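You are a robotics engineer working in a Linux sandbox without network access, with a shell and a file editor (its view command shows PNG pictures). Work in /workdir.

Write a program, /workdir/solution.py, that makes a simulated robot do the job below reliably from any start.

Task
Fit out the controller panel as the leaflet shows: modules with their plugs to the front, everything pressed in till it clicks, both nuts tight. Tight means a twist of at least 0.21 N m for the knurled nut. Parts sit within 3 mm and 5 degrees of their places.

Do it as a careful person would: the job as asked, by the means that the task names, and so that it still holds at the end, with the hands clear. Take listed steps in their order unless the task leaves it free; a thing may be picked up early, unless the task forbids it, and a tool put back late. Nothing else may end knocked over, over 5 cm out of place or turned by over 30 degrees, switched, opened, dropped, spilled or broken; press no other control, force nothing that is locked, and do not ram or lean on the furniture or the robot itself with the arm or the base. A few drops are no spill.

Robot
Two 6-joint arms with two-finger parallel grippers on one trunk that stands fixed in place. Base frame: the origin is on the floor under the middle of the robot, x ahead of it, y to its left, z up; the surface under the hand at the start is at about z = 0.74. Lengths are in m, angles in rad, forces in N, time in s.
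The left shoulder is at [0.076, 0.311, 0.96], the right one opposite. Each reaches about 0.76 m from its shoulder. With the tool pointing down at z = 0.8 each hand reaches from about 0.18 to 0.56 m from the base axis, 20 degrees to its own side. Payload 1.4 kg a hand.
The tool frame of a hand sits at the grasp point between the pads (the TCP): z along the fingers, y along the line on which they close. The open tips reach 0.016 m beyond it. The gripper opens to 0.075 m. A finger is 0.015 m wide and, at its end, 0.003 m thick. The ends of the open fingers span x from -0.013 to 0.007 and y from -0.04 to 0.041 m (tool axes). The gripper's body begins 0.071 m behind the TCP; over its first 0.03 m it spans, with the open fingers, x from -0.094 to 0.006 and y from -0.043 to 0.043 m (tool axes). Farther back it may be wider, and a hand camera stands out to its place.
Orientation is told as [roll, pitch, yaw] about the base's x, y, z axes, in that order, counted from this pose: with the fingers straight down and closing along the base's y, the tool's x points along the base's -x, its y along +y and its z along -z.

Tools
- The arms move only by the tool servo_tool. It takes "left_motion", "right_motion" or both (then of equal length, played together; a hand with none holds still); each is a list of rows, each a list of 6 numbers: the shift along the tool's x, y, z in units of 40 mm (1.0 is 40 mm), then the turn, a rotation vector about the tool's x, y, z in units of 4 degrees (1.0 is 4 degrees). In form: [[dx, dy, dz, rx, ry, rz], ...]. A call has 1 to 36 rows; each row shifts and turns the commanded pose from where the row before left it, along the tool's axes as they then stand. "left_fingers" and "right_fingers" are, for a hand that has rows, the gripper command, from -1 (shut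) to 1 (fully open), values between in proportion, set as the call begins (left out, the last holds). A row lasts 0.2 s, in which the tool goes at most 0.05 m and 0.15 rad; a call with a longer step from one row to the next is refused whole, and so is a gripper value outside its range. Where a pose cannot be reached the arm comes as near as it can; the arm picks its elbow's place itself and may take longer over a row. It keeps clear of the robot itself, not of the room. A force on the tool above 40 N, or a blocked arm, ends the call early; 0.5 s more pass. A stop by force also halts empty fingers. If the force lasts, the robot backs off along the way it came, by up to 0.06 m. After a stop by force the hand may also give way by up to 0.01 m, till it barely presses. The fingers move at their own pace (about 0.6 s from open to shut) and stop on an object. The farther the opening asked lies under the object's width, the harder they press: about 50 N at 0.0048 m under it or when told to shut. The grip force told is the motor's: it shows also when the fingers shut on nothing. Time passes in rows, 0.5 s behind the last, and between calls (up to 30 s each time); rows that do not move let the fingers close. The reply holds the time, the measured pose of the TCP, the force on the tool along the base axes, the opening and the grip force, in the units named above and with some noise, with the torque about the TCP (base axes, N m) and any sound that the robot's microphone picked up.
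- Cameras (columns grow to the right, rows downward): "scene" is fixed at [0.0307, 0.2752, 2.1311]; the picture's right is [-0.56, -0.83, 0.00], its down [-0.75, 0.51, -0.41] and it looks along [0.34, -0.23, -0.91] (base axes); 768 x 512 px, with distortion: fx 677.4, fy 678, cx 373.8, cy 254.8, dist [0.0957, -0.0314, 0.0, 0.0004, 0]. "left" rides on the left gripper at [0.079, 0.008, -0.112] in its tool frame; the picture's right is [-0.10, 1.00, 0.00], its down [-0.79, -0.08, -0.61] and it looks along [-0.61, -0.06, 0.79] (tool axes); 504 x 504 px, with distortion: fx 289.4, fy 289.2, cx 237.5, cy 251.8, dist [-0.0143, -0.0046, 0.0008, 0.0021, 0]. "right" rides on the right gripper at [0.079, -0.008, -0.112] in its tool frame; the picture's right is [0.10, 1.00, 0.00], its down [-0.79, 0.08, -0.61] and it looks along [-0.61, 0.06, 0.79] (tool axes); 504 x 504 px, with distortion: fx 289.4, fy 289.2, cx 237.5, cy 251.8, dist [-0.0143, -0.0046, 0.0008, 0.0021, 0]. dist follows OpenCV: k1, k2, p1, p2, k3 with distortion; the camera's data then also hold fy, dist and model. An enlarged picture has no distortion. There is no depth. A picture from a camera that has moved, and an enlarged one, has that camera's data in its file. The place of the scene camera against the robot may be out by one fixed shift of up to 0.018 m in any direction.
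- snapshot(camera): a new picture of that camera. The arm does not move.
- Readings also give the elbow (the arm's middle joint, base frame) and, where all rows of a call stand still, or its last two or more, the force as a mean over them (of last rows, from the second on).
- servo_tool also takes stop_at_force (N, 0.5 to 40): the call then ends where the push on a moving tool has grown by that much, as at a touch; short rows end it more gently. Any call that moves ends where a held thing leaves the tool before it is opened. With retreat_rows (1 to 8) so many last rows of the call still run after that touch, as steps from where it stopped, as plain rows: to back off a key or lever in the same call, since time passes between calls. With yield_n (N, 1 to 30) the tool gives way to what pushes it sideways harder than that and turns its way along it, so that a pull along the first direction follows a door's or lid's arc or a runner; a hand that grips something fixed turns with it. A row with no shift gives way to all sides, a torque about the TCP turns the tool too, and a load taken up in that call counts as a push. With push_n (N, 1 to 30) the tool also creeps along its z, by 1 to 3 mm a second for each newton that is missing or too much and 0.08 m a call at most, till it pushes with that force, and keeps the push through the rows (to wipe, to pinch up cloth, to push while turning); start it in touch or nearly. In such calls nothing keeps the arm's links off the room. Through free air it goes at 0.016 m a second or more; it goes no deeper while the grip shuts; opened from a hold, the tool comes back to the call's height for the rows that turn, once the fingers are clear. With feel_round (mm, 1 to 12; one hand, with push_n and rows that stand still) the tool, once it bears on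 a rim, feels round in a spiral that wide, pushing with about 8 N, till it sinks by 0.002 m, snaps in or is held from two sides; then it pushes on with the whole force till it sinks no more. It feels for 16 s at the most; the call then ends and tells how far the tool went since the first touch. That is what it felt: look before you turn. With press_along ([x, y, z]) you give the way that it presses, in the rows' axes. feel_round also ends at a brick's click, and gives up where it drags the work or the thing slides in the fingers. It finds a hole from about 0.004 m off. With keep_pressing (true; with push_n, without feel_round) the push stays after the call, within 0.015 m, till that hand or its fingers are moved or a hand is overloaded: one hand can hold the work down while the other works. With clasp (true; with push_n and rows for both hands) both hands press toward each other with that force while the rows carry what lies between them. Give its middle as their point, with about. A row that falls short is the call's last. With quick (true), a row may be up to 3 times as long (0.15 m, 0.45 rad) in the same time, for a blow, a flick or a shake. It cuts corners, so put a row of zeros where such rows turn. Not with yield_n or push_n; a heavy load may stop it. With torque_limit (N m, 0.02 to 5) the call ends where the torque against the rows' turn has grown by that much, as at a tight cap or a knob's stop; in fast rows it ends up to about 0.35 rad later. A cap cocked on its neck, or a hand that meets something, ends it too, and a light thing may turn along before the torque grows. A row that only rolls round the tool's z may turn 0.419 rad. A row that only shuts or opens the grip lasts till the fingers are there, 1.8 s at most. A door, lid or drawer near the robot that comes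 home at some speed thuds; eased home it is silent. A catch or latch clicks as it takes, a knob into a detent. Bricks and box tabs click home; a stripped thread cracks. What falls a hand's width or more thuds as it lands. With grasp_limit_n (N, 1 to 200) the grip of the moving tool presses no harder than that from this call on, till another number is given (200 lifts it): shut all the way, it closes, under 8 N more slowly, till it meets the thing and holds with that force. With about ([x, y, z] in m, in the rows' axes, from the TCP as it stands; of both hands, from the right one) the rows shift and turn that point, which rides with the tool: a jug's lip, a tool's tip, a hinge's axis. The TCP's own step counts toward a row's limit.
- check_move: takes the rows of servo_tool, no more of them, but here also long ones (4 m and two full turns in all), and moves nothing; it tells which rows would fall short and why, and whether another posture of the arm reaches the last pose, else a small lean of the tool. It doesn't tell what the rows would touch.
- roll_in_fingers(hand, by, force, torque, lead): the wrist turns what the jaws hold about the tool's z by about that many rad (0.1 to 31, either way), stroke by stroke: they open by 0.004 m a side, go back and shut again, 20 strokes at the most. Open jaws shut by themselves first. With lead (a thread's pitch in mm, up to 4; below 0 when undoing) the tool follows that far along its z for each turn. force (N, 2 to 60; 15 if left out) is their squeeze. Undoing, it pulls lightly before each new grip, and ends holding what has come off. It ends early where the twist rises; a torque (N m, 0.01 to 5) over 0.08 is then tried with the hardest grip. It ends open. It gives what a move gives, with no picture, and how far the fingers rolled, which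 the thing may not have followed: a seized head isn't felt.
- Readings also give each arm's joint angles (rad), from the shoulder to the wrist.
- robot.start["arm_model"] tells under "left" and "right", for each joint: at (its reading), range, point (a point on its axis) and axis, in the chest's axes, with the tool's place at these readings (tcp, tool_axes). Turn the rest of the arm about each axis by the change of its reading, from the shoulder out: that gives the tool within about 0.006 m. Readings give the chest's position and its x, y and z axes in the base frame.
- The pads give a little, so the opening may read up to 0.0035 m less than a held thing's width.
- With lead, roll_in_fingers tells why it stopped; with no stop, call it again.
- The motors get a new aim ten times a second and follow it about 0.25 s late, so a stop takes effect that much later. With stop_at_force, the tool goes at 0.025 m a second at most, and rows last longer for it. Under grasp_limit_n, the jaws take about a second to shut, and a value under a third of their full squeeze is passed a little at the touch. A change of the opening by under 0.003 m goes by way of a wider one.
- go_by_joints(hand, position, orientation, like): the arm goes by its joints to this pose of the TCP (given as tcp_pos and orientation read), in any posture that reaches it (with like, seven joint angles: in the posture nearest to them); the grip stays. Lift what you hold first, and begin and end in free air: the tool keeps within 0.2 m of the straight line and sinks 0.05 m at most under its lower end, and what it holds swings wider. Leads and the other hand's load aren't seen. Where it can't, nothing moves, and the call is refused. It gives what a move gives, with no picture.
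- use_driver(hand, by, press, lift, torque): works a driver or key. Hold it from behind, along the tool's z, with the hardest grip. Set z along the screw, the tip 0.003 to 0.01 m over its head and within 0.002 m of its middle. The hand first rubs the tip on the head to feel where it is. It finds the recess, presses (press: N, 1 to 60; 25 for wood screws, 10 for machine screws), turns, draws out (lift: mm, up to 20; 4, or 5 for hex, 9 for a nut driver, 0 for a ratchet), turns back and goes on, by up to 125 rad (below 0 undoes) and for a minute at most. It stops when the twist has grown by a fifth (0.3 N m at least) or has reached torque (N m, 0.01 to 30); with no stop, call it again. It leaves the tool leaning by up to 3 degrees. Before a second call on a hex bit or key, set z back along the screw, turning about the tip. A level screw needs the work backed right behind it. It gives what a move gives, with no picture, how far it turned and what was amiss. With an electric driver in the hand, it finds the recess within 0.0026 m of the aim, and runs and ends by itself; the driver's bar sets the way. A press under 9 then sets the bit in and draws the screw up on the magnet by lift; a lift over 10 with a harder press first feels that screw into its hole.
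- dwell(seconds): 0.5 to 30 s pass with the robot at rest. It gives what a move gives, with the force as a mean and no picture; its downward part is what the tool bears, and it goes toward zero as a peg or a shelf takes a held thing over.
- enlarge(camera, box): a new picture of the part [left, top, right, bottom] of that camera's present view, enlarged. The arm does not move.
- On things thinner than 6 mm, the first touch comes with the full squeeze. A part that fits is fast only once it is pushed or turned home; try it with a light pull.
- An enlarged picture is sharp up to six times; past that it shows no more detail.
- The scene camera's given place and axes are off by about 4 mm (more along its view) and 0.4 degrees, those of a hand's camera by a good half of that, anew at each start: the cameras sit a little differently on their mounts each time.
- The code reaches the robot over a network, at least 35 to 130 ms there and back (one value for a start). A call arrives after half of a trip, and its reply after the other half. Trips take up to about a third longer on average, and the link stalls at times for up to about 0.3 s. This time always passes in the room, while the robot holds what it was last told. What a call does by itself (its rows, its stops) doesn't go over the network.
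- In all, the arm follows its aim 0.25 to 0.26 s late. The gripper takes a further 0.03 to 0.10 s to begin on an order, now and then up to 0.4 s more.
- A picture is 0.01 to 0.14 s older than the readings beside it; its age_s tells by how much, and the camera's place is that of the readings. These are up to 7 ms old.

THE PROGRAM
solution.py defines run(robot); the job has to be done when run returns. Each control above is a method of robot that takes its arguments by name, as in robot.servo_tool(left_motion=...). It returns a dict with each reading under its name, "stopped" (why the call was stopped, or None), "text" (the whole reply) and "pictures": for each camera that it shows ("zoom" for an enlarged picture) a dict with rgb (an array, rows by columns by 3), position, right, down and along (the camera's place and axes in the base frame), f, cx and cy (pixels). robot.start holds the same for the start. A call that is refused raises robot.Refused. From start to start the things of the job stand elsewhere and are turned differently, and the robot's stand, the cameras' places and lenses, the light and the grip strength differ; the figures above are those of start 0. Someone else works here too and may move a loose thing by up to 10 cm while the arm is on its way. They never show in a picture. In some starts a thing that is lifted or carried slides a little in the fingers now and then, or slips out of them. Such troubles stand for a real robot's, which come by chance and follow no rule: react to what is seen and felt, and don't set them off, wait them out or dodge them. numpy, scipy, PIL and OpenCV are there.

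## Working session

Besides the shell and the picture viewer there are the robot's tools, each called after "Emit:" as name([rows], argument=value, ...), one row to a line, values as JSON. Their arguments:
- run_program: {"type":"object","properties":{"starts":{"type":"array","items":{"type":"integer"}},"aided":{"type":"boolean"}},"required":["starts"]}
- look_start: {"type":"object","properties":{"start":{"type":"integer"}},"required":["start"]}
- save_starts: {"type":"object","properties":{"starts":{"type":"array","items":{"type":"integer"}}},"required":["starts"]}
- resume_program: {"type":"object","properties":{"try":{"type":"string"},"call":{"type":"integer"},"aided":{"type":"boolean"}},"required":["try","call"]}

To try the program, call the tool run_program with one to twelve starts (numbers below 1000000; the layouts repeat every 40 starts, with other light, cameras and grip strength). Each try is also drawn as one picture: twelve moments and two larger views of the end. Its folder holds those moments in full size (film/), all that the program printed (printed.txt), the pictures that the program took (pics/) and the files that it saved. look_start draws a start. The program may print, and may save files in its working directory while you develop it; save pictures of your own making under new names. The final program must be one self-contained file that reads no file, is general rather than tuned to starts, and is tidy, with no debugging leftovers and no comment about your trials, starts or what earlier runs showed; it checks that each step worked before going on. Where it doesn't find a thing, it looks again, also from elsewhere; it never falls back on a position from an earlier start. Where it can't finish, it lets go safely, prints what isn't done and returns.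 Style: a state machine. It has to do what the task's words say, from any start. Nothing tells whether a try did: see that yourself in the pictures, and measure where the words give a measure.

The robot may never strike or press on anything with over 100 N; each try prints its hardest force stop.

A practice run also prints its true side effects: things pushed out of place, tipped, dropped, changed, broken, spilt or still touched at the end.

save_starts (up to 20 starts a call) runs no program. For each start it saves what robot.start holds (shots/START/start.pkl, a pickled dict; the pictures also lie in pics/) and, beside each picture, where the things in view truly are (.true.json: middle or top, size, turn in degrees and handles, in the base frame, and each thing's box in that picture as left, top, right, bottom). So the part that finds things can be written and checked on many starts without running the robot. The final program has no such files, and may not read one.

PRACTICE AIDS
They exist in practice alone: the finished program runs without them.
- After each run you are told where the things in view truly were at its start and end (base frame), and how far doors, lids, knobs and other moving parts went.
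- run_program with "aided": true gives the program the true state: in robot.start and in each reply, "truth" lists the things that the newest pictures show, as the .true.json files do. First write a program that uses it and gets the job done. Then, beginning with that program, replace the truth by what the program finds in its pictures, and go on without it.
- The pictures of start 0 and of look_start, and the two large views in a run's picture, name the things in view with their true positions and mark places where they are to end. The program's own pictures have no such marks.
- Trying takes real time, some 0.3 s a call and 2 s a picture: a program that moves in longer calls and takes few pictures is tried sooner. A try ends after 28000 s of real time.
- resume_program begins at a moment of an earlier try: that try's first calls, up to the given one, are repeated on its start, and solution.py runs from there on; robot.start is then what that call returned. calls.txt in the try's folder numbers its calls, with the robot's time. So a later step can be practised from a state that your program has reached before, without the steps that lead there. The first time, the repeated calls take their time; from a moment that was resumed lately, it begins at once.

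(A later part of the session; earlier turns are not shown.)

View /workdir/v/a.png

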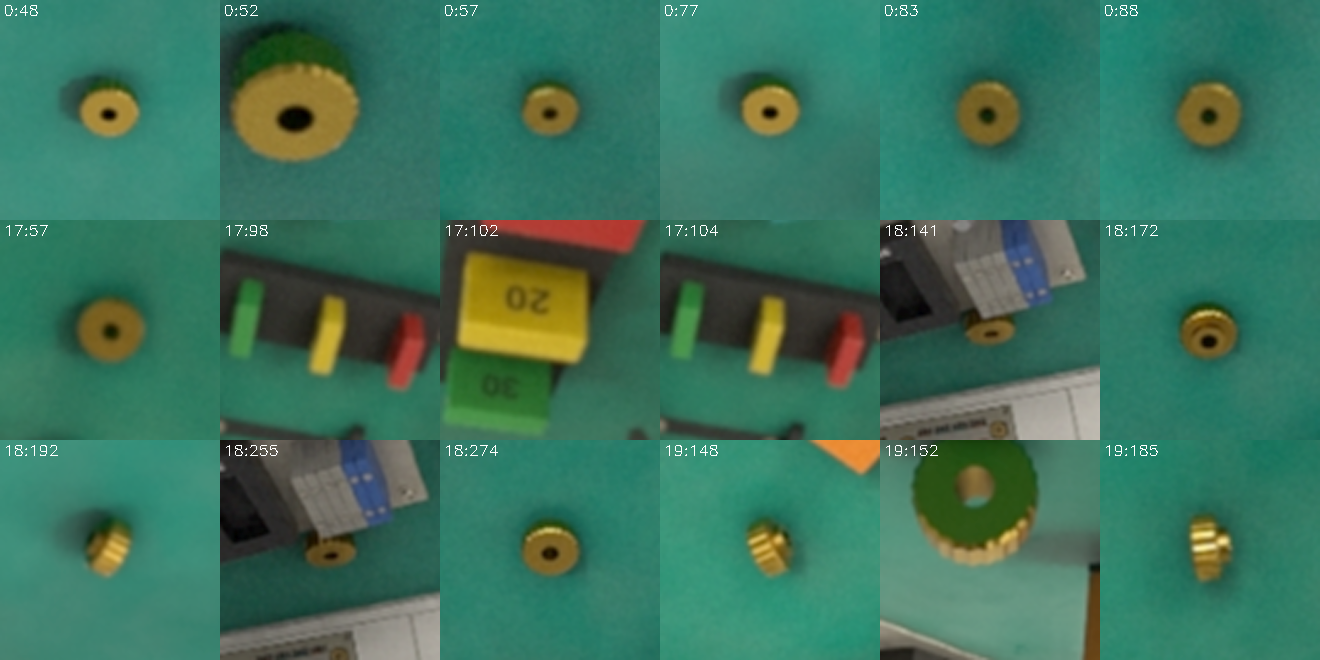

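```bash
cd /workdir; python ts.py 021_start2,021_start3,021_start6,021_start10,021_start15,021_start9,021_start13 0 9999 1700
```

```text
## 021_start2 t (l35 S 0.4) a P30 OK 
 DROP grey@38 t11 (l65 S 1.4) a P45 OK 
 DROP white@53 t9 (l40 S 0.5) a P60 OK 
 DROP yellow@68 t8 (l45 S 1.1) a P75 OK 
 DROP blue@83 t2 (l50 S 0.8) a P90 OK 
 DROP red@98 t4 F102 {0.59 1 93 -37} t (l55 st 5.0) a LA148 {0.54 -0 0 100} (l35 S 0.4) a LA153 {0.52 -0 -0 100} (l55 S 1.1) a LA158 {0.53 -0 -0 100} (l35 S 1.4) a LA163 {0.53 -0 0 100} (l35 S 2.0) a LA168 {0.52 -0 0 100} F170 {0.60 0 93 -37} t (red:l60 st 7.8) a LA186 (red:l60 st 8.8) a LA191 (red:l35 st 8.8) a LA197 {0.51 44 -42 80} (red:l30 st 5.8) a P202 ATT (l55 st 6.3) a P207 NONE SD213 LA221 {0.88 -0 -0 100} (l20 st 9.5) a P226 NONE SD232 LA240 {0.93 0 100 0} (l55 st 5.3) a P245 ATT (l55 st 4.8) a P250 NONE SD256 LA264 {0.96 -0 -1 100} (l55 S 1.9) a P270 OK 
 DROP grey@278 t2 (l50 st 5.1) a P285 ATT (l55 st 5.0) a P290
## 021_start3 t (l35 S 0.4) a P30 OK 
 DROP grey@38 t4 (l58 S 5.3) a P45 OK 
 DROP white@53 t6 (l45 S 0.9) a P60 OK 
 DROP yellow@68 t10 (l45 S 1.3) a P75 OK 
 DROP blue@83 t7 (l55 S 0.9) a P90 OK 
 DROP red@98 t2 F102 {0.88 -100 0 0} t (r50 st 5.4) a P114 NONE SD120 LA128 {0.73 -100 1 0} (l55 st 4.8) a P134 NONE SD140 LA148 {0.92 -0 -0 100} (l35 S 0.4) a P153 OK 
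 DROP grey@161 t15 (l55 st 4.8) a P168 ATT (l55 st 5.1) a P173 NONE SD179 LA187 {0.92 -0 1 100} (r58 S 0.9) a P193 OK 
 DROP white@201 t3 (l30 st 9.6) a P209 NONE SD215 LA223 {0.88 -0 100 1} (l55 st 4.8) a P229 NONE SD235 LA243 {0.86 -0 0 100} (l45 S 0.6) a P248 OK 
 DROP yellow@256 t1 (l45 S 1.4) a P263 ATT (l50 st 9.5) a P268 NONE SD274 LA282 F284 t F326
## 021_start6 t (l35 S 0.5) a P28 OK 
 DROP grey@36 t6 (l40 S 0.7) a P43 OK 
 DROP white@51 t4 (l45 S 0.6) a LA58 (l55 st 6.5) a P63 ATT (l55 st 6.5) a P68 NONE SD75 LA83 {0.87 -0 -0 100} (l65 S 1.3) a P88 OK 
 DROP yellow@96 t3 (l45 S 1.4) a P104 OK 
 DROP blue@112 t4 (l55 S 0.9) a LA119 F121 t F156 t F191 t (yellow:l55 st 6.6) a P209 NONE SD216 LA224 {0.82 -0 100 1} (l55 st 5.3) a P229 ATT (l55 st 6.1) a P234 NONE SD241 LA249 {0.87 -1 1 100} (l50 S 2.2) a P254 OK 
 DROP red@262 t6 (white:l55 st 4.8) a P269 NONE SD277 LA285 {0.89 -100 0 0} (l55 st 5.0) a P291 NONE SD297
## 021_start10 t (l40 S 0.6) a P30 OK 
 DROP grey@38 t1 (l45 S 2.0) a P45 OK 
 DROP white@53 t8 (l50 S 0.8) a P60 OK 
 DROP yellow@68 t4 (l55 S 2.5) a P75 OK 
 DROP blue@83 t8 (l60 S 1.2) a P90 OK 
 DROP red@98 t1 F102 t F142 t F181 t (l50 st 6.8) a P196 NONE SD202 LA210 {0.68 -0 0 100} (l40 S 0.6) a P216 LA223 {0.58 -0 0 100} (l58 S 0.9) a P228 F235 {0.93 -0 0 100} t (l30 st 10.6) a P246 NONE SD253 LA261 {0.87 -0 100 0} (l60 st 5.7) a P266 NONE SD272 LA280 {0.87 0 -0 100} (r65 S 1.3) a P286 OK 
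 DROP grey@294 t8 (l45 S 0.6) a P303 OK 
 DROP white@311 t10 (l50 S 0.8) a
## 021_start15 t (l35 S 0.4) a P33 OK 
 DROP grey@41 t10 (l40 S 0.6) a P48 OK 
 DROP white@56 t1 (l45 S 0.6) a P63 OK 
 DROP yellow@71 t1 (l45 S 1.2) a P78 OK 
 DROP blue@86 t1 (l55 S 0.9) a LA93 F95 t (l25 st 4.9) a P109 NONE SD115 LA123 {0.70 -100 -1 -0} (r55 st 4.8) a P130 NONE SD136 !out of NONE SD141 !out of NONE SD146 !out of NONE SD151 !out of NONE SD156 !out of NONE SD161 !out of NONE SD166 !out of NONE SD171 !out of NONE SD176 !out of NONE SD181 !out of NONE SD186 !out of NONE SD191 !out of NONE SD196 !out of NONE SD201 !out of NONE SD206 !out of NONE SD211 !out of NONE SD216 !out of NONE SD221 !out of NONE SD226 !out of NONE SD231 !out of NONE SD236 !out of NONE SD241 !out of NONE SD246 !out of GIVEUP
 SD251 !out of (l55 st 4.8) a P260 NONE SD266 LA274 {0.77 -0 -0 100} (l35 S 0.6) a P279 OK 
 DROP grey@287 t15 (l50 st 7.0) a P294 NONE SD301 LA309 {0.79 -100 0 1} (r60 st 6.2) a P315 NONE SD321 !out of NONE SD326 !out of NONE SD331 !out of NONE SD336 !out of NONE SD341 !out of NONE SD346 !out of NONE SD351 !out of NONE SD356 !out of NONE SD361 !out of NONE SD366 !out of NONE SD371 !out of NONE SD376 !out of NONE SD381 !out of NONE SD386 !out of NONE SD391 !out of NONE SD396 !out of NONE SD401 !out of NONE SD406 !out of NONE SD411 !out of NONE SD416 !out of NONE SD421 !out of NONE SD426 !out of NONE SD431 !out of
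## 021_start9 t (r55 S 12.2) DR29 LA38 (r55 S 6.3) a P43 OK 
 DROP tin@51 t3 F55 {0.88 1 47 88} t (r50 S 2.3) DR66 LA75 F {0.66 0 100 -0} NONE ... GIVEUP

## 021_start13 t (r55 S 4.7) a P32 OK 
 DROP tin@40 t2 F44 {0.96 1 0 100} t (r40 S 6.5) a P58 OK 
 DROP tin@67 t10 F71 {0.92 -0 0 100} t (r45 S 3.8) a P85 OK 
 DROP tin@94 t2 F98 {0.86 -0 -0 100} t (r45 S 6.1) a P112 OK 
 DROP tin@121 t1 F125 {0.86 0 -0 100} t (r45 S 6.3) a P140 OK 
 DROP tin@149 t0 F153 {0.88 0 -0 100} t (r35 S 7.1) a P167 OK 
 DROP tin@176 t1 F180 {0.76 0 0 100} t (r45 S 3.9) a P194 OK 
 DROP tin@203 t2 F207 {0.86 -0 -0 100} t (r45 S 6.7) a P221 OK 
 DROP tin@230 t4 F234 {0.87 1 48 88} t (r40 S 4.4) DR245 LA248 F250 {0.87 1 47 88} t (r35 S 5.4) DR261 LA265 F267 t F310 t F353 t
```

```bash
cd /workdir && wc -l src/*.py && cat src/f_find.py
```

```text
   125 src/a_geo.py
   366 src/b_vis.py
   262 src/c_parts.py
   286 src/d_arm.py
   342 src/e_hand.py
   208 src/f_find.py
   377 src/g_plan.py
   706 src/h_job.py
  2672 total


# ---------------------------------------------------------------- searching the table

WORK_AREA = np.array([[0.17, -0.62], [0.92, 0.62]])
MAT_HUE = 165.0
HUES = {"red": (1, 15), "orange": (26, 10), "yellow": (49, 14), "green": (128, 20), "teal": (186, 11),
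        "blue": (221, 20), "mat": (MAT_HUE, 12)}
TINTS = ["dark", "pale", *HUES]


def tints(rgb, mat_hue=MAT_HUE, mat_level=110.0):
    """How much each pixel looks like each tint, judged against the mat's hue and brightness."""
    hue, vivid, value = np.moveaxis(cv2.cvtColor(np.asarray(rgb, np.float32), cv2.COLOR_RGB2HSV), -1, 0)
    hue = hue - (mat_hue - MAT_HUE) * ramp(np.abs(hue - mat_hue), 60, 30)
    level = value / mat_level
    vivid = ramp(vivid, 0.3, 0.45) * ramp(level, 0.15, 0.3)
    maps = [(1 - vivid) * ramp(level, 0.95, 0.65), (1 - vivid) * ramp(level, 0.5, 0.75)]
    maps += [vivid / (1 + (wrapped(hue - middle, 360) / width) ** 6) for middle, width in HUES.values()]
    return np.array(maps, np.float32)


@functools.lru_cache(maxsize=None)
def tint_of(colour):
    return int(tints([[colour]]).argmax())


class Overview(Picture):
    """Pictures taken from one spot, redrawn as one view straight down on the work area."""

    def __init__(self, pictures, pixel=0.8 * MM):
        eye = pictures[0].eye
        columns, rows = ((WORK_AREA[1] - WORK_AREA[0]) / pixel).astype(int)[::-1]
        cy, cx = (WORK_AREA[1] - eye[:2]) / pixel
        super().__init__({"rgb": np.zeros((rows, columns, 3)), "position": eye, "right": (0, -1, 0), "down": (-1, 0, 0),
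                          "along": (0, 0, -1), "f": (eye[2] - TABLE_Z) / pixel, "cx": cx, "cy": cy})
        self.cell = 2 * pixel
        grid = np.mgrid[:rows, :columns].transpose(1, 2, 0)
        points = np.dstack([WORK_AREA[1] - grid * pixel, np.full((rows, columns), TABLE_Z)]).astype(np.float32)
        steep = np.linalg.norm(points[..., :2] - eye[:2], axis=-1) < 1.3 * (eye[2] - TABLE_Z)
        shown = np.zeros((rows, columns), bool)
        for picture in pictures:
            pixels = picture.project(points)
            inside = picture.inside(pixels, 1) & steep
            colours = picture.sample(pixels[inside])
            both = shown[inside]
            self.rgb[inside] = colours * (self.rgb[inside][both].mean() / colours[both].mean() if both.any() else 1)
            shown |= inside
        small = cv2.resize(self.rgb, (columns // 2, rows // 2), interpolation=cv2.INTER_AREA)
        hue, vivid, value = np.moveaxis(cv2.cvtColor(small, cv2.COLOR_RGB2HSV), -1, 0)
        mat = (vivid > 0.4) & (np.abs(hue - MAT_HUE) < 22) & (value > 20)
        if not mat.any():
            mat = value > 0
        near = cv2.GaussianBlur(np.dstack([value * mat, mat]).astype(np.float32), (0, 0), 30)
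        level = (near[..., 0] + 0.02 * np.median(value[mat])) / (near[..., 1] + 0.02)
        self.tints = tints(small, np.median(hue[mat]), level) * shown[:rows // 2 * 2:2, :columns // 2 * 2:2]

    def lightness(self, shape, pose):
        """How bright the top of a shape's first solid is."""
        corners = apply(pose, shape.solids[0][2])
        top = corners[np.argsort(-corners[:, 2])[:4]]
        points = (top.mean(0) + np.linspace(0.3, 0.85, 4)[:, None, None] * (top - top.mean(0))).reshape(-1, 3)
        return np.median(self.sample(self.project(points)).mean(1))

    def cells(self, points):
        """Where the points lie in the maps of the tints."""
        return self.project(points) / 2 - 0.25

    def point_at(self, cell, height):
        ray = self.rays(2 * np.asarray(cell, float) + 0.5)[0]
        return self.eye + ray * (TABLE_Z + height - self.eye[2]) / ray[2]

    def draw(self, bodies, corner=(0, 0), size=None):
        """The tint that the shapes would show in each cell, or -1."""
        drawing = np.full(self.tints.shape[1:] if size is None else size[::-1], -1, np.int8)
        solids = [(apply(pose, solid[2]), paint) for shape, pose in bodies
                  for solid, paint in zip(shape.solids, shape.paints) if paint is not None]
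        for points, paint in sorted(solids, key=lambda solid: solid[0][:, 2].max()):
            hull = cv2.convexHull(np.round((self.cells(points).clip(-2000, 2000) - corner) * 8).astype(np.int32))
            cv2.fillConvexPoly(drawing, hull, tint_of(paint), cv2.LINE_8, 3)
        return drawing


def resting_poses(thing, upset):
    """The ways in which a thing can lie on the table, as poses around the spot under its first solid."""
    attitudes = [((0, 0, 0), thing.kind.period if thing.loose else 2 * np.pi)]
    if thing.loose and thing.kind is BAR:
        attitudes += [((31 * DEG, 0, 0), 2 * np.pi), ((np.pi / 2, 0, 0), np.pi)]
    elif thing.loose and thing.kind is NUT:
        attitudes += [((0, -np.pi / 2, 0), 2 * np.pi), ((np.pi, 0, 0), 0)] * upset
    elif thing.loose:
        attitudes += [((np.pi / 2, 0, 0), 2 * np.pi), ((0, np.pi / 2, 0), 2 * np.pi)]
    step = min(20 * DEG, 14 * MM / np.linalg.norm(thing.shape.corners[:, :2], axis=1).max())
    poses = []
    for rotvec, period in attitudes:
        middle = turn(rotvec) @ thing.shape.solids[0][2].mean(0)
        lying = frame(-np.r_[middle[:2], (thing.shape.corners @ turn(rotvec).T)[:, 2].min()], turn(rotvec))
        poses += [yawed(yaw) @ lying for yaw in np.linspace(0, period, max(1, round(period / step)), endpoint=False)]
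    return poses


def likely_poses(view, thing, known, upset):
    """Blob by blob, the poses at which the thing would best explain the colours that no known thing explains.
    Pale sheets of paper, and what is drawn on them, count for less."""
    shape = thing.shape
    own = [tint_of(paint) for paint in shape.paints if paint is not None]
    explained = view.draw([(other.shape, other.pose) for other in known])
    pale = TINTS.index("pale")
    free = {tint: view.tints[tint] * (1 - cv2.dilate((explained == tint).astype(np.uint8), np.ones((3, 3))))
            for tint in [*own, pale]}
    sheets = cv2.morphologyEx(np.uint8(ndimage.binary_fill_holes(free[pale] > 0.4)), cv2.MORPH_OPEN, np.ones((40, 40)))
    sheets = np.float32(cv2.dilate(sheets, np.ones((7, 7)))) * thing.loose
    free = {tint: free[tint] * (1 - sheets * (1 if tint == pale else 0.4 * upset)) for tint in own}
    width = np.median(np.ptp(shape.solids[0][2], axis=0)) / view.cell
    main = next(iter(free.values()))
    blobs = cv2.GaussianBlur(main, (0, 0), 0.3 * width) - cv2.GaussianBlur(main, (0, 0), 0.8 * width)
    peaks = np.argwhere((blobs == ndimage.maximum_filter(blobs, int(width))) & (blobs > 0.06))
    border = int(4 * np.ptp(shape.corners, axis=0).max() / view.cell) + 20
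    free = {tint: np.pad(values, border) for tint, values in free.items()}
    for peak in sorted(peaks, key=lambda peak: -blobs[tuple(peak)])[:16]:
        found = []
        for resting in resting_poses(thing, upset):
            height = apply(resting, shape.solids[0][2])[:, 2].mean()
            spot = view.point_at(peak[::-1], height)
            pose = frame((*spot[:2], TABLE_Z)) @ resting
            cells = view.cells(apply(pose, shape.corners))
            corner, size = cells.min(0).astype(int) - 4, np.ptp(cells, axis=0).astype(int) + 10
            leeway = size.max() // 2 - 4
            if size.max() + leeway > border:
                continue
            (left, top), (right, bottom) = corner - leeway + border, corner + size + leeway + border
            stamp = view.draw([(shape, pose)], corner, size)
            ring = cv2.dilate((stamp >= 0).astype(np.uint8), np.ones((7, 7))) > (stamp >= 0)
            score = sum(cv2.matchTemplate(values[top:bottom, left:right],
                                          np.float32((stamp == tint) / (stamp >= 0).sum() - 0.8 * ring / ring.sum()),
                                          cv2.TM_CCORR) for tint, values in free.items())
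            _, fill, _, slide = cv2.minMaxLoc(score)
            found.append((fill, frame(view.point_at(peak[::-1] + slide - leeway, height) - spot) @ pose))
        yield [entry for entry in sorted(found, key=lambda entry: -entry[0])[:12 if upset else 4] if entry[0] > 0.25]


def bar_support(pose, rests):
    """The bar lies on the table, flat or on edge, or on both blocks of its rest or on one, or it leans on them."""
    axes, tilt = yawed(yaw_of(pose))[:3, :3], tilt_of(pose)
    line = apply(pose, np.outer(np.linspace(-88, 88, 60), (MM, 0, 0)))
    near = not rests
    for rest in rests:
        line = apply(inv(rest.pose), line)
        borne = np.array([rest.shape.top_under(point) > 5 * MM for point in line])
        if borne[:28].any() and borne[32:].any() and tilt < 0.1:
            return 10 * MM, doubt_of((10, 8, 1), (3, 1, 6), axes), 1.0
        near = (np.abs(line[:, :2]) < (35 * MM, 60 * MM)).all(1).any()
    if 0.1 < tilt < 1.2:
        return 0.0, doubt_of((10, 8, 1), (2, 1, 6), axes), 1.0 if near else 0.8
    if tilt < 0.1 and near:
        return 5 * MM, doubt_of((10, 8, 5), (2, 3, 6), axes), 1.0
    return 0.0, doubt_of((10, 8, 0.5), (1, 0.5, 6), axes), 1.0


def support(thing, pose, known):
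    """How far a resting pose has to be lifted onto what lies under it, the doubt about it then, and its odds."""
    if not thing.loose:
        return 0.0, doubt_of((8, 8, 0.3), (0.2, 0.2, 6)), 1.0
    if thing.kind is BAR:
        return bar_support(pose, [other for other in known if other.name == "rest"])
    middle = apply(pose, thing.shape.corners.mean(0))
    for other in known:
        top = other.shape.top_under(apply(inv(other.pose), middle))
        if not other.loose and top > 0:
            own_rack = other.name == f"{thing.kind.name} rack"
            if own_rack and tilt_of(pose) < 0.1:
                return top - thing.kind.foot * MM, doubt_of((8, 8, 0.5), (0.7, 0.7, 8)), 1.0
            return top, doubt_of((8, 8, 5), (12, 12, 12)), 0.7 if own_rack else 0.87
    return 0.0, doubt_of((8, 8, 0.5), (0.7, 0.7, 12)), 1.0


def tipped_poses(view, thing, pose):
    """A pose tipped in all directions, as of a part that leans on something and shows in the same spot."""
    middle = apply(pose, thing.shape.solids[0][2].mean(0))
    ray = view.eye - middle
    for heading, angle in itertools.product(range(0, 360, 45), (17, 36)):
        tipped = nudged(pose, np.r_[0, 0, 0, turned_about(UP, heading * DEG, np.array([angle * DEG, 0, 0]))], middle)
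        yield frame(ray / ray[2] * (TABLE_Z + 2 * MM - apply(tipped, thing.shape.corners)[:, 2].min())) @ tipped


def search(view, thing, known, upset=False):
    """Looks for a thing all over a view; gives the best fit, with its score lowered where colours don't fit.
    One that may have been upset is also tried in rarer poses."""
    def attempt(pose, doubt, odds, reaches=(7, 4, 3)):
        fit = fit_pose([view], thing.shape, pose, doubt, others, reaches)
        fit.score *= odds
        return fit, odds

    others = [(other.shape, other.pose, -0.5 * MM) for other in known]
    fits = [(Fit(None), 0)]
    for poses in likely_poses(view, thing, known, upset):
        for fill, pose in poses:
            height, doubt, odds = support(thing, pose, known)
            ray = view.eye - pose[:3, 3]
            odds *= min(1.0, 0.4 + fill) * (0.8 + 0.2 * fill)
            fits.append(attempt(frame(ray * height / ray[2]) @ pose, doubt, odds))
        fits.sort(key=lambda entry: -entry[0].score)
        if fits[0][0].score > 0.85:
            break
    if upset and thing.kind is not BAR and fits[0][0].score < 0.7:
        fits += [attempt(pose, doubt_of((8, 8, 5), 12), 0.8 * odds, (14, 9, 5, 3))
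                 for fit, odds in fits[:5] if fit.score > 0.25 for pose in tipped_poses(view, thing, fit.pose)]
    return max((fit for fit, _ in fits), key=lambda fit: fit.score)
```

```bash
cd /workdir && sed -n 1,420p src/h_job.py
```

```text
# ---------------------------------------------------------------- the job

FOUND = 0.56
CLICK_FORCES = (16, 20, 24)
TOP_GRIP = 6.5
TIGHT, TWIST_DOUBT = 0.21, 0.2
PATIENCE = {"survey": 4, "find": 10, "land": 120, "adjust": 120, "push": 80, "screw": 80}


class Job:
    """The state machine. Each state is a method that does one step, checks it and gives the next state."""

    def __init__(self, robot):
        self.robot = robot
        self.panel = Thing("panel", panel_shape())
        self.parts = parts_list(self.panel)
        self.waiting = list(self.parts)
        self.done = []
        self.fixtures = [Thing("plug rack", rack_shape(192, 9)), Thing("fuse rack", rack_shape(114, 14)),
                         Thing("rest", rest_shape())]
        self.things = [self.panel] + self.fixtures + self.waiting
        self.hands = [Hand(robot, side, self.things) for side in HANDS]
        self.scene_fix = np.eye(4)
        self.ghosts = []
        self.hunches = {}
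        self.handled = set()
        self.failures = []
        self.tugs = []
        self.tries = collections.Counter()
        self.part = self.hand = self.planner = self.move = self.origin = None
        self.descent = self.miss = self.tug = self.strokes = self.heights = None
        self.inspected = False

    def run(self):
        state = self.survey
        while state is not None:
            self.tries[state.__name__] += 1
            if self.tries[state.__name__] > PATIENCE.get(state.__name__, 24):
                state = self.finish
            try:
                state = state()
            except (Trouble, self.robot.Refused) as trouble:
                print(f"{state.__name__}: {trouble}")
                state = None if state == self.finish else self.recover

    # ------------------------------------------------------------ looking

    def scene_view(self):
        """The scene camera's view of the work area, sharpened by enlarged pictures, with both arms out of the way."""
        for hand in self.hands:
            hand.park()
        whole = Picture(self.robot.snapshot(camera="scene")["pictures"]["scene"])
        pixels = whole.project([(x, y, TABLE_Z + 0.02) for x in (0.31, 0.83) for y in (-0.48, 0.48)])
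        low, high = pixels.min(0).clip(0, whole.size), pixels.max(0).clip(0, whole.size)
        size = whole.size * whole.focal[0] * 0.75 * MM / np.linalg.norm(whole.eye - (0.57, 0, TABLE_Z))
        counts = np.ceil((high - low) / (0.9 * size)).astype(int)
        pictures = [whole]
        for corner in itertools.product(*map(np.linspace, low, high - size, counts)):
            reply = self.robot.enlarge(camera="scene", box=[int(v) for v in np.r_[corner, corner + size]])
            pictures.append(Picture(reply["pictures"]["zoom"]))
        for picture in pictures:
            picture.pose = self.scene_fix @ picture.pose
        return Overview(pictures)

    def search_for(self, things, view, doubt, ghosts=()):
        """Searches a view for the things, the larger and the brighter ones first, and notes those that it shows."""
        order = ["module", "rack", "bar", "relay", "fuse", "plug", "nut", "rest"]
        old = {thing: thing.pose for thing in things}
        for thing in things:
            thing.pose = None
        for thing in sorted(things, key=lambda thing: (order.index(thing.name.split()[-1]), "white" not in thing.name)):
            known = [other for other in self.things if other.pose is not None] + list(ghosts)
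            fit = search(view, thing, known, thing.name in self.handled)
            lenience = 0.04 * min(self.tries["find"], 3) * (old[thing] is None)
            if fit.score > (FOUND - lenience if thing.loose else 0.35):
                thing.lies(fit.pose, fit.doubt + doubt)
            elif fit.score > 0.35:
                self.hunches[thing] = fit.pose[:2, 3]
        for kind in (MODULE, PLUG):
            self.tell_grey_from_white([part for part in self.waiting if part in things and part.pose is not None
                                       and part.kind is kind and part.colour in ("grey", "white")], view)
        for thing, pose in old.items():
            if thing.pose is None and pose is not None and not any(
                    other.pose is not None and other.loose and np.linalg.norm(other.pose[:3, 3] - pose[:3, 3]) < 15 * MM
                    for other in self.things):
                thing.pose = pose

    @staticmethod
    def tell_grey_from_white(pair, view):
        if len(pair) == 2:
            grey, white = (view.lightness(part.shape, part.pose) for part in pair)
            if grey > 1.1 * white > 20:
                pair[0].pose, pair[1].pose = pair[1].pose, pair[0].pose

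    def search_by_hand(self, hand, point):
        """Looks down on a point of the table with a hand's camera and searches there for what is missing."""
        self.use(hand)
        picture = hand.look_at(np.asarray(point))
        hand.sight(self.panel, picture)
        picture.pose = hand.pose @ hand.mount
        missing = [thing for thing in self.things if thing.pose is None]
        self.search_for(missing, Overview([picture]), doubt_of((6, 6, 1), (0.5, 0.5, 2)))
        return picture

    def use(self, hand):
        self.hand = hand
        for other in self.hands:
            if other is not hand:
                other.park()

    def survey(self):
        """Finds the panel, and by it how the scene camera truly stands, and then all other things."""
        view = self.scene_view()
        fit = search(view, self.panel, [])
        if fit.score < 0.45:
            return self.survey_by_hand
        seen = fit_pose([view], self.panel.shape, fit.pose, doubt_of((10, 10, 12), (0.5, 0.5, 1)), (), (7, 4, 3, 3)).pose
        self.panel.lies(frame((*seen[:2, 3], TABLE_Z)) @ yawed(yaw_of(seen)), doubt_of(0.15, 0.07))
        self.scene_fix = self.panel.pose @ inv(seen)
        view.pose = self.scene_fix @ view.pose
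        for things in (self.things[1:], [part for part in self.waiting if part.kind is BAR]):
            self.search_for(things, view, doubt_of((2.5, 2.5, 0.3), (0.3, 0.3, 2)))
        return self.calibrate

    def survey_by_hand(self):
        """Looks for the panel with the hands' cameras, where the scene camera doesn't show it."""
        for hand, y in itertools.product(self.hands, (0.05, 0.25)):
            self.use(hand)
            fit = search(Overview([hand.look_at(np.array([0.55, y * hand.way]))]), self.panel, [])
            if fit.score > 0.4:
                self.panel.lies(frame((*fit.pose[:2, 3], TABLE_Z)) @ yawed(yaw_of(fit.pose)), doubt_of(0.15, 0.07))
                return self.calibrate
        return self.finish

    def calibrate(self):
        """Lets each hand learn how its camera sits and how far its arm is out, by looking at the panel."""
        for hand in self.hands:
            self.use(hand)
            hand.calibrate()
            seen = 0
            for x, y, z, lean in ((-105, 100, 190, 10), (-25, 30, 140, 35)):
                hand.travel(self.panel.pose @ shift(x, y * hand.way, z) @ leaning(0, lean * DEG), FULL_OPENING, 3)
                seen += hand.sight(self.panel, hand.picture())
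            if not seen:
                return self.survey
        return self.tour

    def find(self):
        """Looks for all waiting parts anew with the scene camera."""
        self.search_for(list(self.waiting), self.scene_view(), doubt_of((3, 3, 0.3), (0.3, 0.3, 2)), self.ghosts)
        return self.tour

    def tour(self):
        """Goes over the table with the hands' cameras while a part is missing; first to where it seemed to show."""
        for part in self.waiting:
            spot = self.hunches.pop(part, None)
            if part.pose is None and spot is not None:
                self.search_by_hand(self.hands[int(spot[1] < 0)], spot)
        spots = [(0.52, 0.32), (0.68, 0.3), (0.55, 0.03), (0.36, 0.12), (0.36, 0.42)]
        aside = turned_about(UP, 2.4 * self.tries["tour"], np.array([0.03, 0, 0]))[:2]
        for (x, y), hand in itertools.product(spots, self.hands):
            if all(part.pose is not None for part in self.waiting):
                break
            self.search_by_hand(hand, (x, y * hand.way) + aside)
        return self.choose

    def look_around(self):
        """The part isn't where it was known to be: looks for it around there, on the table and up on the panel."""
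        hand, part = self.hand, self.part
        ghost = Thing("ghost", part.shape, True).lies(part.pose)
        part.pose = None
        picture = self.search_by_hand(hand, ghost.pose[:2, 3])
        if np.linalg.norm(ghost.pose[:2, 3] - part.goal[:2, 3]) < 25 * MM:
            fit = hand.find(part, picture, ghost.pose, doubt_of(5, 5), ghost.pose[:3, 3])
            if fit.score > PLAIN:
                part.lies(fit.pose, fit.doubt + doubt_of(2, 1))
        if part.pose is not None:
            return self.choose
        self.ghosts = self.ghosts[-3:] + [ghost]
        return self.find

    # ------------------------------------------------------------ choosing

    def choose(self):
        """Takes up the next part in the leaflet's order; of two like parts, the one that is easier to get."""
        if any(hand.popped for hand in self.hands):
            return self.inspect
        if not self.waiting:
            return self.finish
        if self.waiting[0].kind is BAR and not self.inspected:
            return self.inspect
        self.part = part = self.waiting[0]
        twin = next((other for other in self.waiting[1:] if other.name == part.name and other.pose is not None), None)
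        if twin is not None:
            efforts = []
            for _ in range(2):
                efforts.append(self.effort(part))
                self.swap(part, twin)
            if efforts[1] < efforts[0] or part.pose is None:
                self.swap(part, twin)
        return self.find if part.pose is None else self.way_home() or self.plan

    def effort(self, part):
        if part.pose is not None and np.linalg.norm(part.pose[:2, 3] - part.goal[:2, 3]) < 10 * MM:
            return 0.0
        move = None if part.pose is None else self.plan_for(part).next_move()
        return np.inf if move is None else move.cost

    def way_home(self):
        """The state that brings the part home if it already stands in its place."""
        if self.part.started and self.tries["press"] < 6:
            return self.reach_nut if self.part.kind is NUT else self.press
        return None

    @staticmethod
    def swap(part, twin):
        part.pose, part.doubt, twin.pose, twin.doubt = twin.pose, twin.doubt, part.pose, part.doubt

    def plan_for(self, part, things=None):
        return Planner(self.hands, part, self.things if things is None else things, self.failures)

    def plan(self):
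        """Finds a move for the next part. Where that is awkward, the bar is pulled nearer or room is made first."""
        self.part = part = self.waiting[0]
        self.planner = self.plan_for(part)
        self.move = move = self.planner.next_move()
        in_vain = [tug for tug in self.tugs if np.linalg.norm(gap(tug.origin, part.pose)[:3]) < 12 * MM
                   and abs(tilt_of(tug.origin) - tilt_of(part.pose)) < ASLANT]
        if part.kind is BAR and (move is None or self.hard_to_grip(move) and len(in_vain) < 2 and len(self.tugs) < 8):
            self.tug = Drag(self.hands, part, self.things, in_vain)
            if np.isfinite(self.tug.cost):
                return self.drag
        if move is None or move.cost > AWKWARD and self.tries["set_down"] < 3:
            self.make_room(np.inf if move is None else move.cost)
        return self.find if self.move is None else self.approach

    def hard_to_grip(self, move):
        """Whether the bar doesn't lie flat, or the fingers would have to turn it far where they have little hold."""
        bar = self.part
        return tilt_of(bar.pose) > ASLANT or move.skew > 20 * DEG and (bar.on_table or len(self.failures) > 2)

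    def make_room(self, cost):
        """Where a much easier move is barred by loose parts, plans to take the worst of these out of the way."""
        easy = self.plan_for(self.part, [thing for thing in self.things if not thing.loose]).next_move()
        if easy is None or easy.cost > cost - 2.5:
            return
        least = self.plan_for(self.part, []).hindrance(easy)
        harms = {other: self.plan_for(self.part, [other]).hindrance(easy) - least
                 for other in self.waiting[1:] if other.pose is not None}
        for other in sorted((other for other in harms if harms[other] > 0.8), key=harms.get, reverse=True):
            planner = self.plan_for(other)
            move = planner.move_aside()
            if move is not None and move.cost < cost + 3:
                self.part, self.planner, self.move = other, planner, move
                return

    def drag(self):
        """Pulls the bar nearer or pushes it over."""
        hand, part, tug = self.tug.hand, self.part, self.tug
        self.use(hand)
        hand.travel(tug.start(32), 0)
        self.origin = part.pose
        for height in (12, 2 * tug.hooked):
            if not hand.sight(part, hand.picture()):
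                return self.look_around
            if self.has_moved(10, 8):
                return self.plan
            hand.glide([tug.start(height)], 0.25)
        self.tugs.append(tug)
        tug.run()
        hand.lift(35)
        self.failures.clear()
        return self.look_around

    # ------------------------------------------------------------ picking up

    def above(self, height):
        """The tool's pose for the planned grip, raised till the fingertips are so many mm over the part."""
        part = self.part
        pose = part.footing @ self.move.entry
        up = UP if part.kind is BAR else part.footing[:3, :3] @ upward_axis(part.footing)
        top = (apply(part.pose, part.shape.corners) @ up).max()
        return frame(up * (top + height * MM - (apply(pose, PAD * MM) @ up).min())) @ pose

    def approach(self):
        """Goes over the part and makes sure that it is still there."""
        hand, part, move = self.move.hand, self.part, self.move
        self.use(hand)
        openings = np.minimum(move.span + np.array([18, 13, 8]), FULL_OPENING)
        costs = strain(hand, np.array([part.footing @ move.entry] * 3), openings, self.planner.terrain)
        hand.travel(self.above(25), openings[np.argmin(costs + [0, 0.3, 1])])
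        self.origin = part.pose
        if not hand.sight(part, hand.picture()):
            self.failures.append(move)
            return self.look_around
        return self.way_home() or (self.plan if self.has_moved(8, 10) else self.pick)

    def has_moved(self, shifts, turns):
        """Whether the part lies more than so many mm or degrees from where the move was planned for it."""
        moved = gap(self.origin, self.part.pose)
        return np.linalg.norm(moved[:3]) > shifts * MM or np.linalg.norm(moved[3:]) > turns * DEG

    def pick(self):
        """Lowers the fingers around the part, shuts them and lifts it. For a flat one they bear on the table."""
        hand, part, move = self.hand, self.part, self.move
        self.failures.append(move)
        self.handled.add(part.name)
        hand.sounds.clear()
        for height in (6, 3):
            hand.glide([self.above(height)], 0.5 if height > 3 else 0.2)
            if not hand.sight_closely(part):
                return self.look_around
            if self.has_moved(15, 20):
                return self.plan
            aside = (inv(self.above(height)) @ hand.pose)[1, 3] / MM
            if abs(aside) < (hand.opening - move.span) / 2 - 2.5:
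                break
        entry = part.footing @ move.entry
        hand.glide([entry], 0.2)
        short = gap(entry, hand.pose)[2]
        if short > 1.5 * MM:
            hand.glide([raised(entry, -0.5 * short)], 0.2)
        if gap(entry, hand.pose)[2] > 5 * MM:
            hand.lift(30)
            self.failures += [move, move]
            return self.find if len(self.failures) > 5 else self.plan
        if part.on_table and apply(entry, PAD * MM)[:, 2].min() < TABLE_Z + 4.5 * MM:
            force = -UP * (8 if part.kind is BAR else 2.5)
            hand.send(hand.aim + np.outer((0.5, 1), hand.bend(hand.q, force, entry[:3, 3])))
        slide = (inv(hand.pose) @ entry)[:3, 3] * (1, 0, 1)
        with contextlib.suppress(Blocked):
            hand.send(hand.aim, 0, still=3)
        if not move.width - 4.5 < hand.opening < move.width + 7:
            hand.relax()
            hand.grip(min(move.span + 12, FULL_OPENING))
            hand.lift(30)
            return self.look_around
        hand.load, hand.hold = part, frame(slide) @ inv(move.held)
        self.origin, part.pose, part.clicked = part.footing, None, False
        hand.lift(45, 0.5)
        if hand.reading("finger_force") < 15:
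            part.pose = self.origin
            hand.release(12)
            hand.lift(25)
            return self.look_around
        hand.search_load(hand.close_up(part, hand.pose @ hand.hold), 3)
        return self.carry

    def carry(self):
        """Chooses where to take the part, as it now lies in the fingers."""
        front_seen = self.part.kind is not MODULE or tilt_of(self.origin) < 45 * DEG
        ready = self.part is self.waiting[0] and front_seen and (self.hand.holds_firmly or self.tries["set_down"] > 3)
        self.move = self.planner.load_to_seat(self.hand) if ready else None
        return self.set_down if self.move is None else self.hover

    def set_down(self):
        """Stands the part on the table, to be taken anew."""
        hand, part = self.hand, self.part
        move = self.planner.load_to_stand(hand) or self.planner.load_to_table(hand)
        target = self.origin if move is None else move.target
        hand.travel(raised(target, 25 * MM) @ inv(hand.hold))
        hand.sight_load(hand.close_up(part, hand.pose @ hand.hold), 3, 4)
        hand.glide([raised(target, 14 * MM) @ inv(hand.hold)], 0.3)
        Descent(hand, target @ inv(hand.hold), target[:3, 3]).run(2.0)
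        hand.relax()
        spot = (hand.pose @ hand.hold)[:3, 3]
        part.lies(frame((*spot[:2], target[2, 3]), target[:3, :3]), doubt_of((6, 6, 0.5), (0.7, 0.7, 4)))
        hand.release(8)
        hand.lift(30)
        return self.look_around

    # ------------------------------------------------------------ fitting

    def over_seat(self, height):
        """The part's pose so many mm above where it first touches the panel."""
        part, target = self.part, self.move.target
        return raised(target, part.goal[2, 3] + (part.kind.touch + height) * MM - target[2, 3])

    def hover(self):
        """Brings the part over its seat and measures both."""
        hand, part = self.hand, self.part
        point = self.over_seat(0)[:3, 3]
        steps = np.array([(0, 0, 32), (0, -14, 32), (0, 14, 32), (0, 0, 50), (0, 0, 70)])
        poses = np.array([shift(*self.panel.pose[:3, :3] @ step) @ self.over_seat(0) for step in steps])
        costs = (self.planner.terrain.crowding(poses, part.shape.skin) + [0, 0.3, 0.3, 1.2, 1.8]
                 + lenient_strain(hand, poses @ inv(hand.hold), round(hand.opening), self.planner.terrain))
        hand.travel(poses[costs.argmin()] @ inv(hand.hold))
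        picture, hold = hand.picture(), hand.hold
        seen = hand.search_load(picture, 2)
        if not (hand.sight(self.panel, picture, point) and seen):
            return self.back_off
        if np.linalg.norm(gap(hold, hand.hold)[3:]) > 6 * DEG:
            return self.carry
        hand.glide([self.over_seat(15) @ inv(hand.hold)], 0.3)
        picture = hand.close_up(part, hand.pose @ hand.hold, part.goal)
        hand.sight(self.panel, picture, point)
        hand.sight_load(picture, 1, 1)
        self.descent = Descent(hand, self.over_seat(0) @ inv(hand.hold), point)
        return self.land

    def sunk(self, miss):
        """How many mm the part is in at such a miss; for the bar, at its higher end."""
        return -miss[2] / MM - BAR_HOLE * abs(miss[3]) * (self.part.kind is BAR)

    def land(self):
        """Lands the part lightly on its socket and looks whether it is in, or near enough to be pushed in."""
        kind, descent = self.part.kind, self.descent
        descent.run()
        pose = self.hand.load_in_place()
        if pose is None:
            return self.back_off
        self.miss = gap(self.over_seat(0), pose)
        if np.linalg.norm(self.miss[:2]) > 12 * MM or self.miss[2] > 10 * MM:
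            return self.back_off
        if kind is NUT and self.sunk(self.miss) > 5:
            return self.push
        if kind is NUT:
            # It rests on the stud, so what height it seems to have is an error along the line of sight.
```

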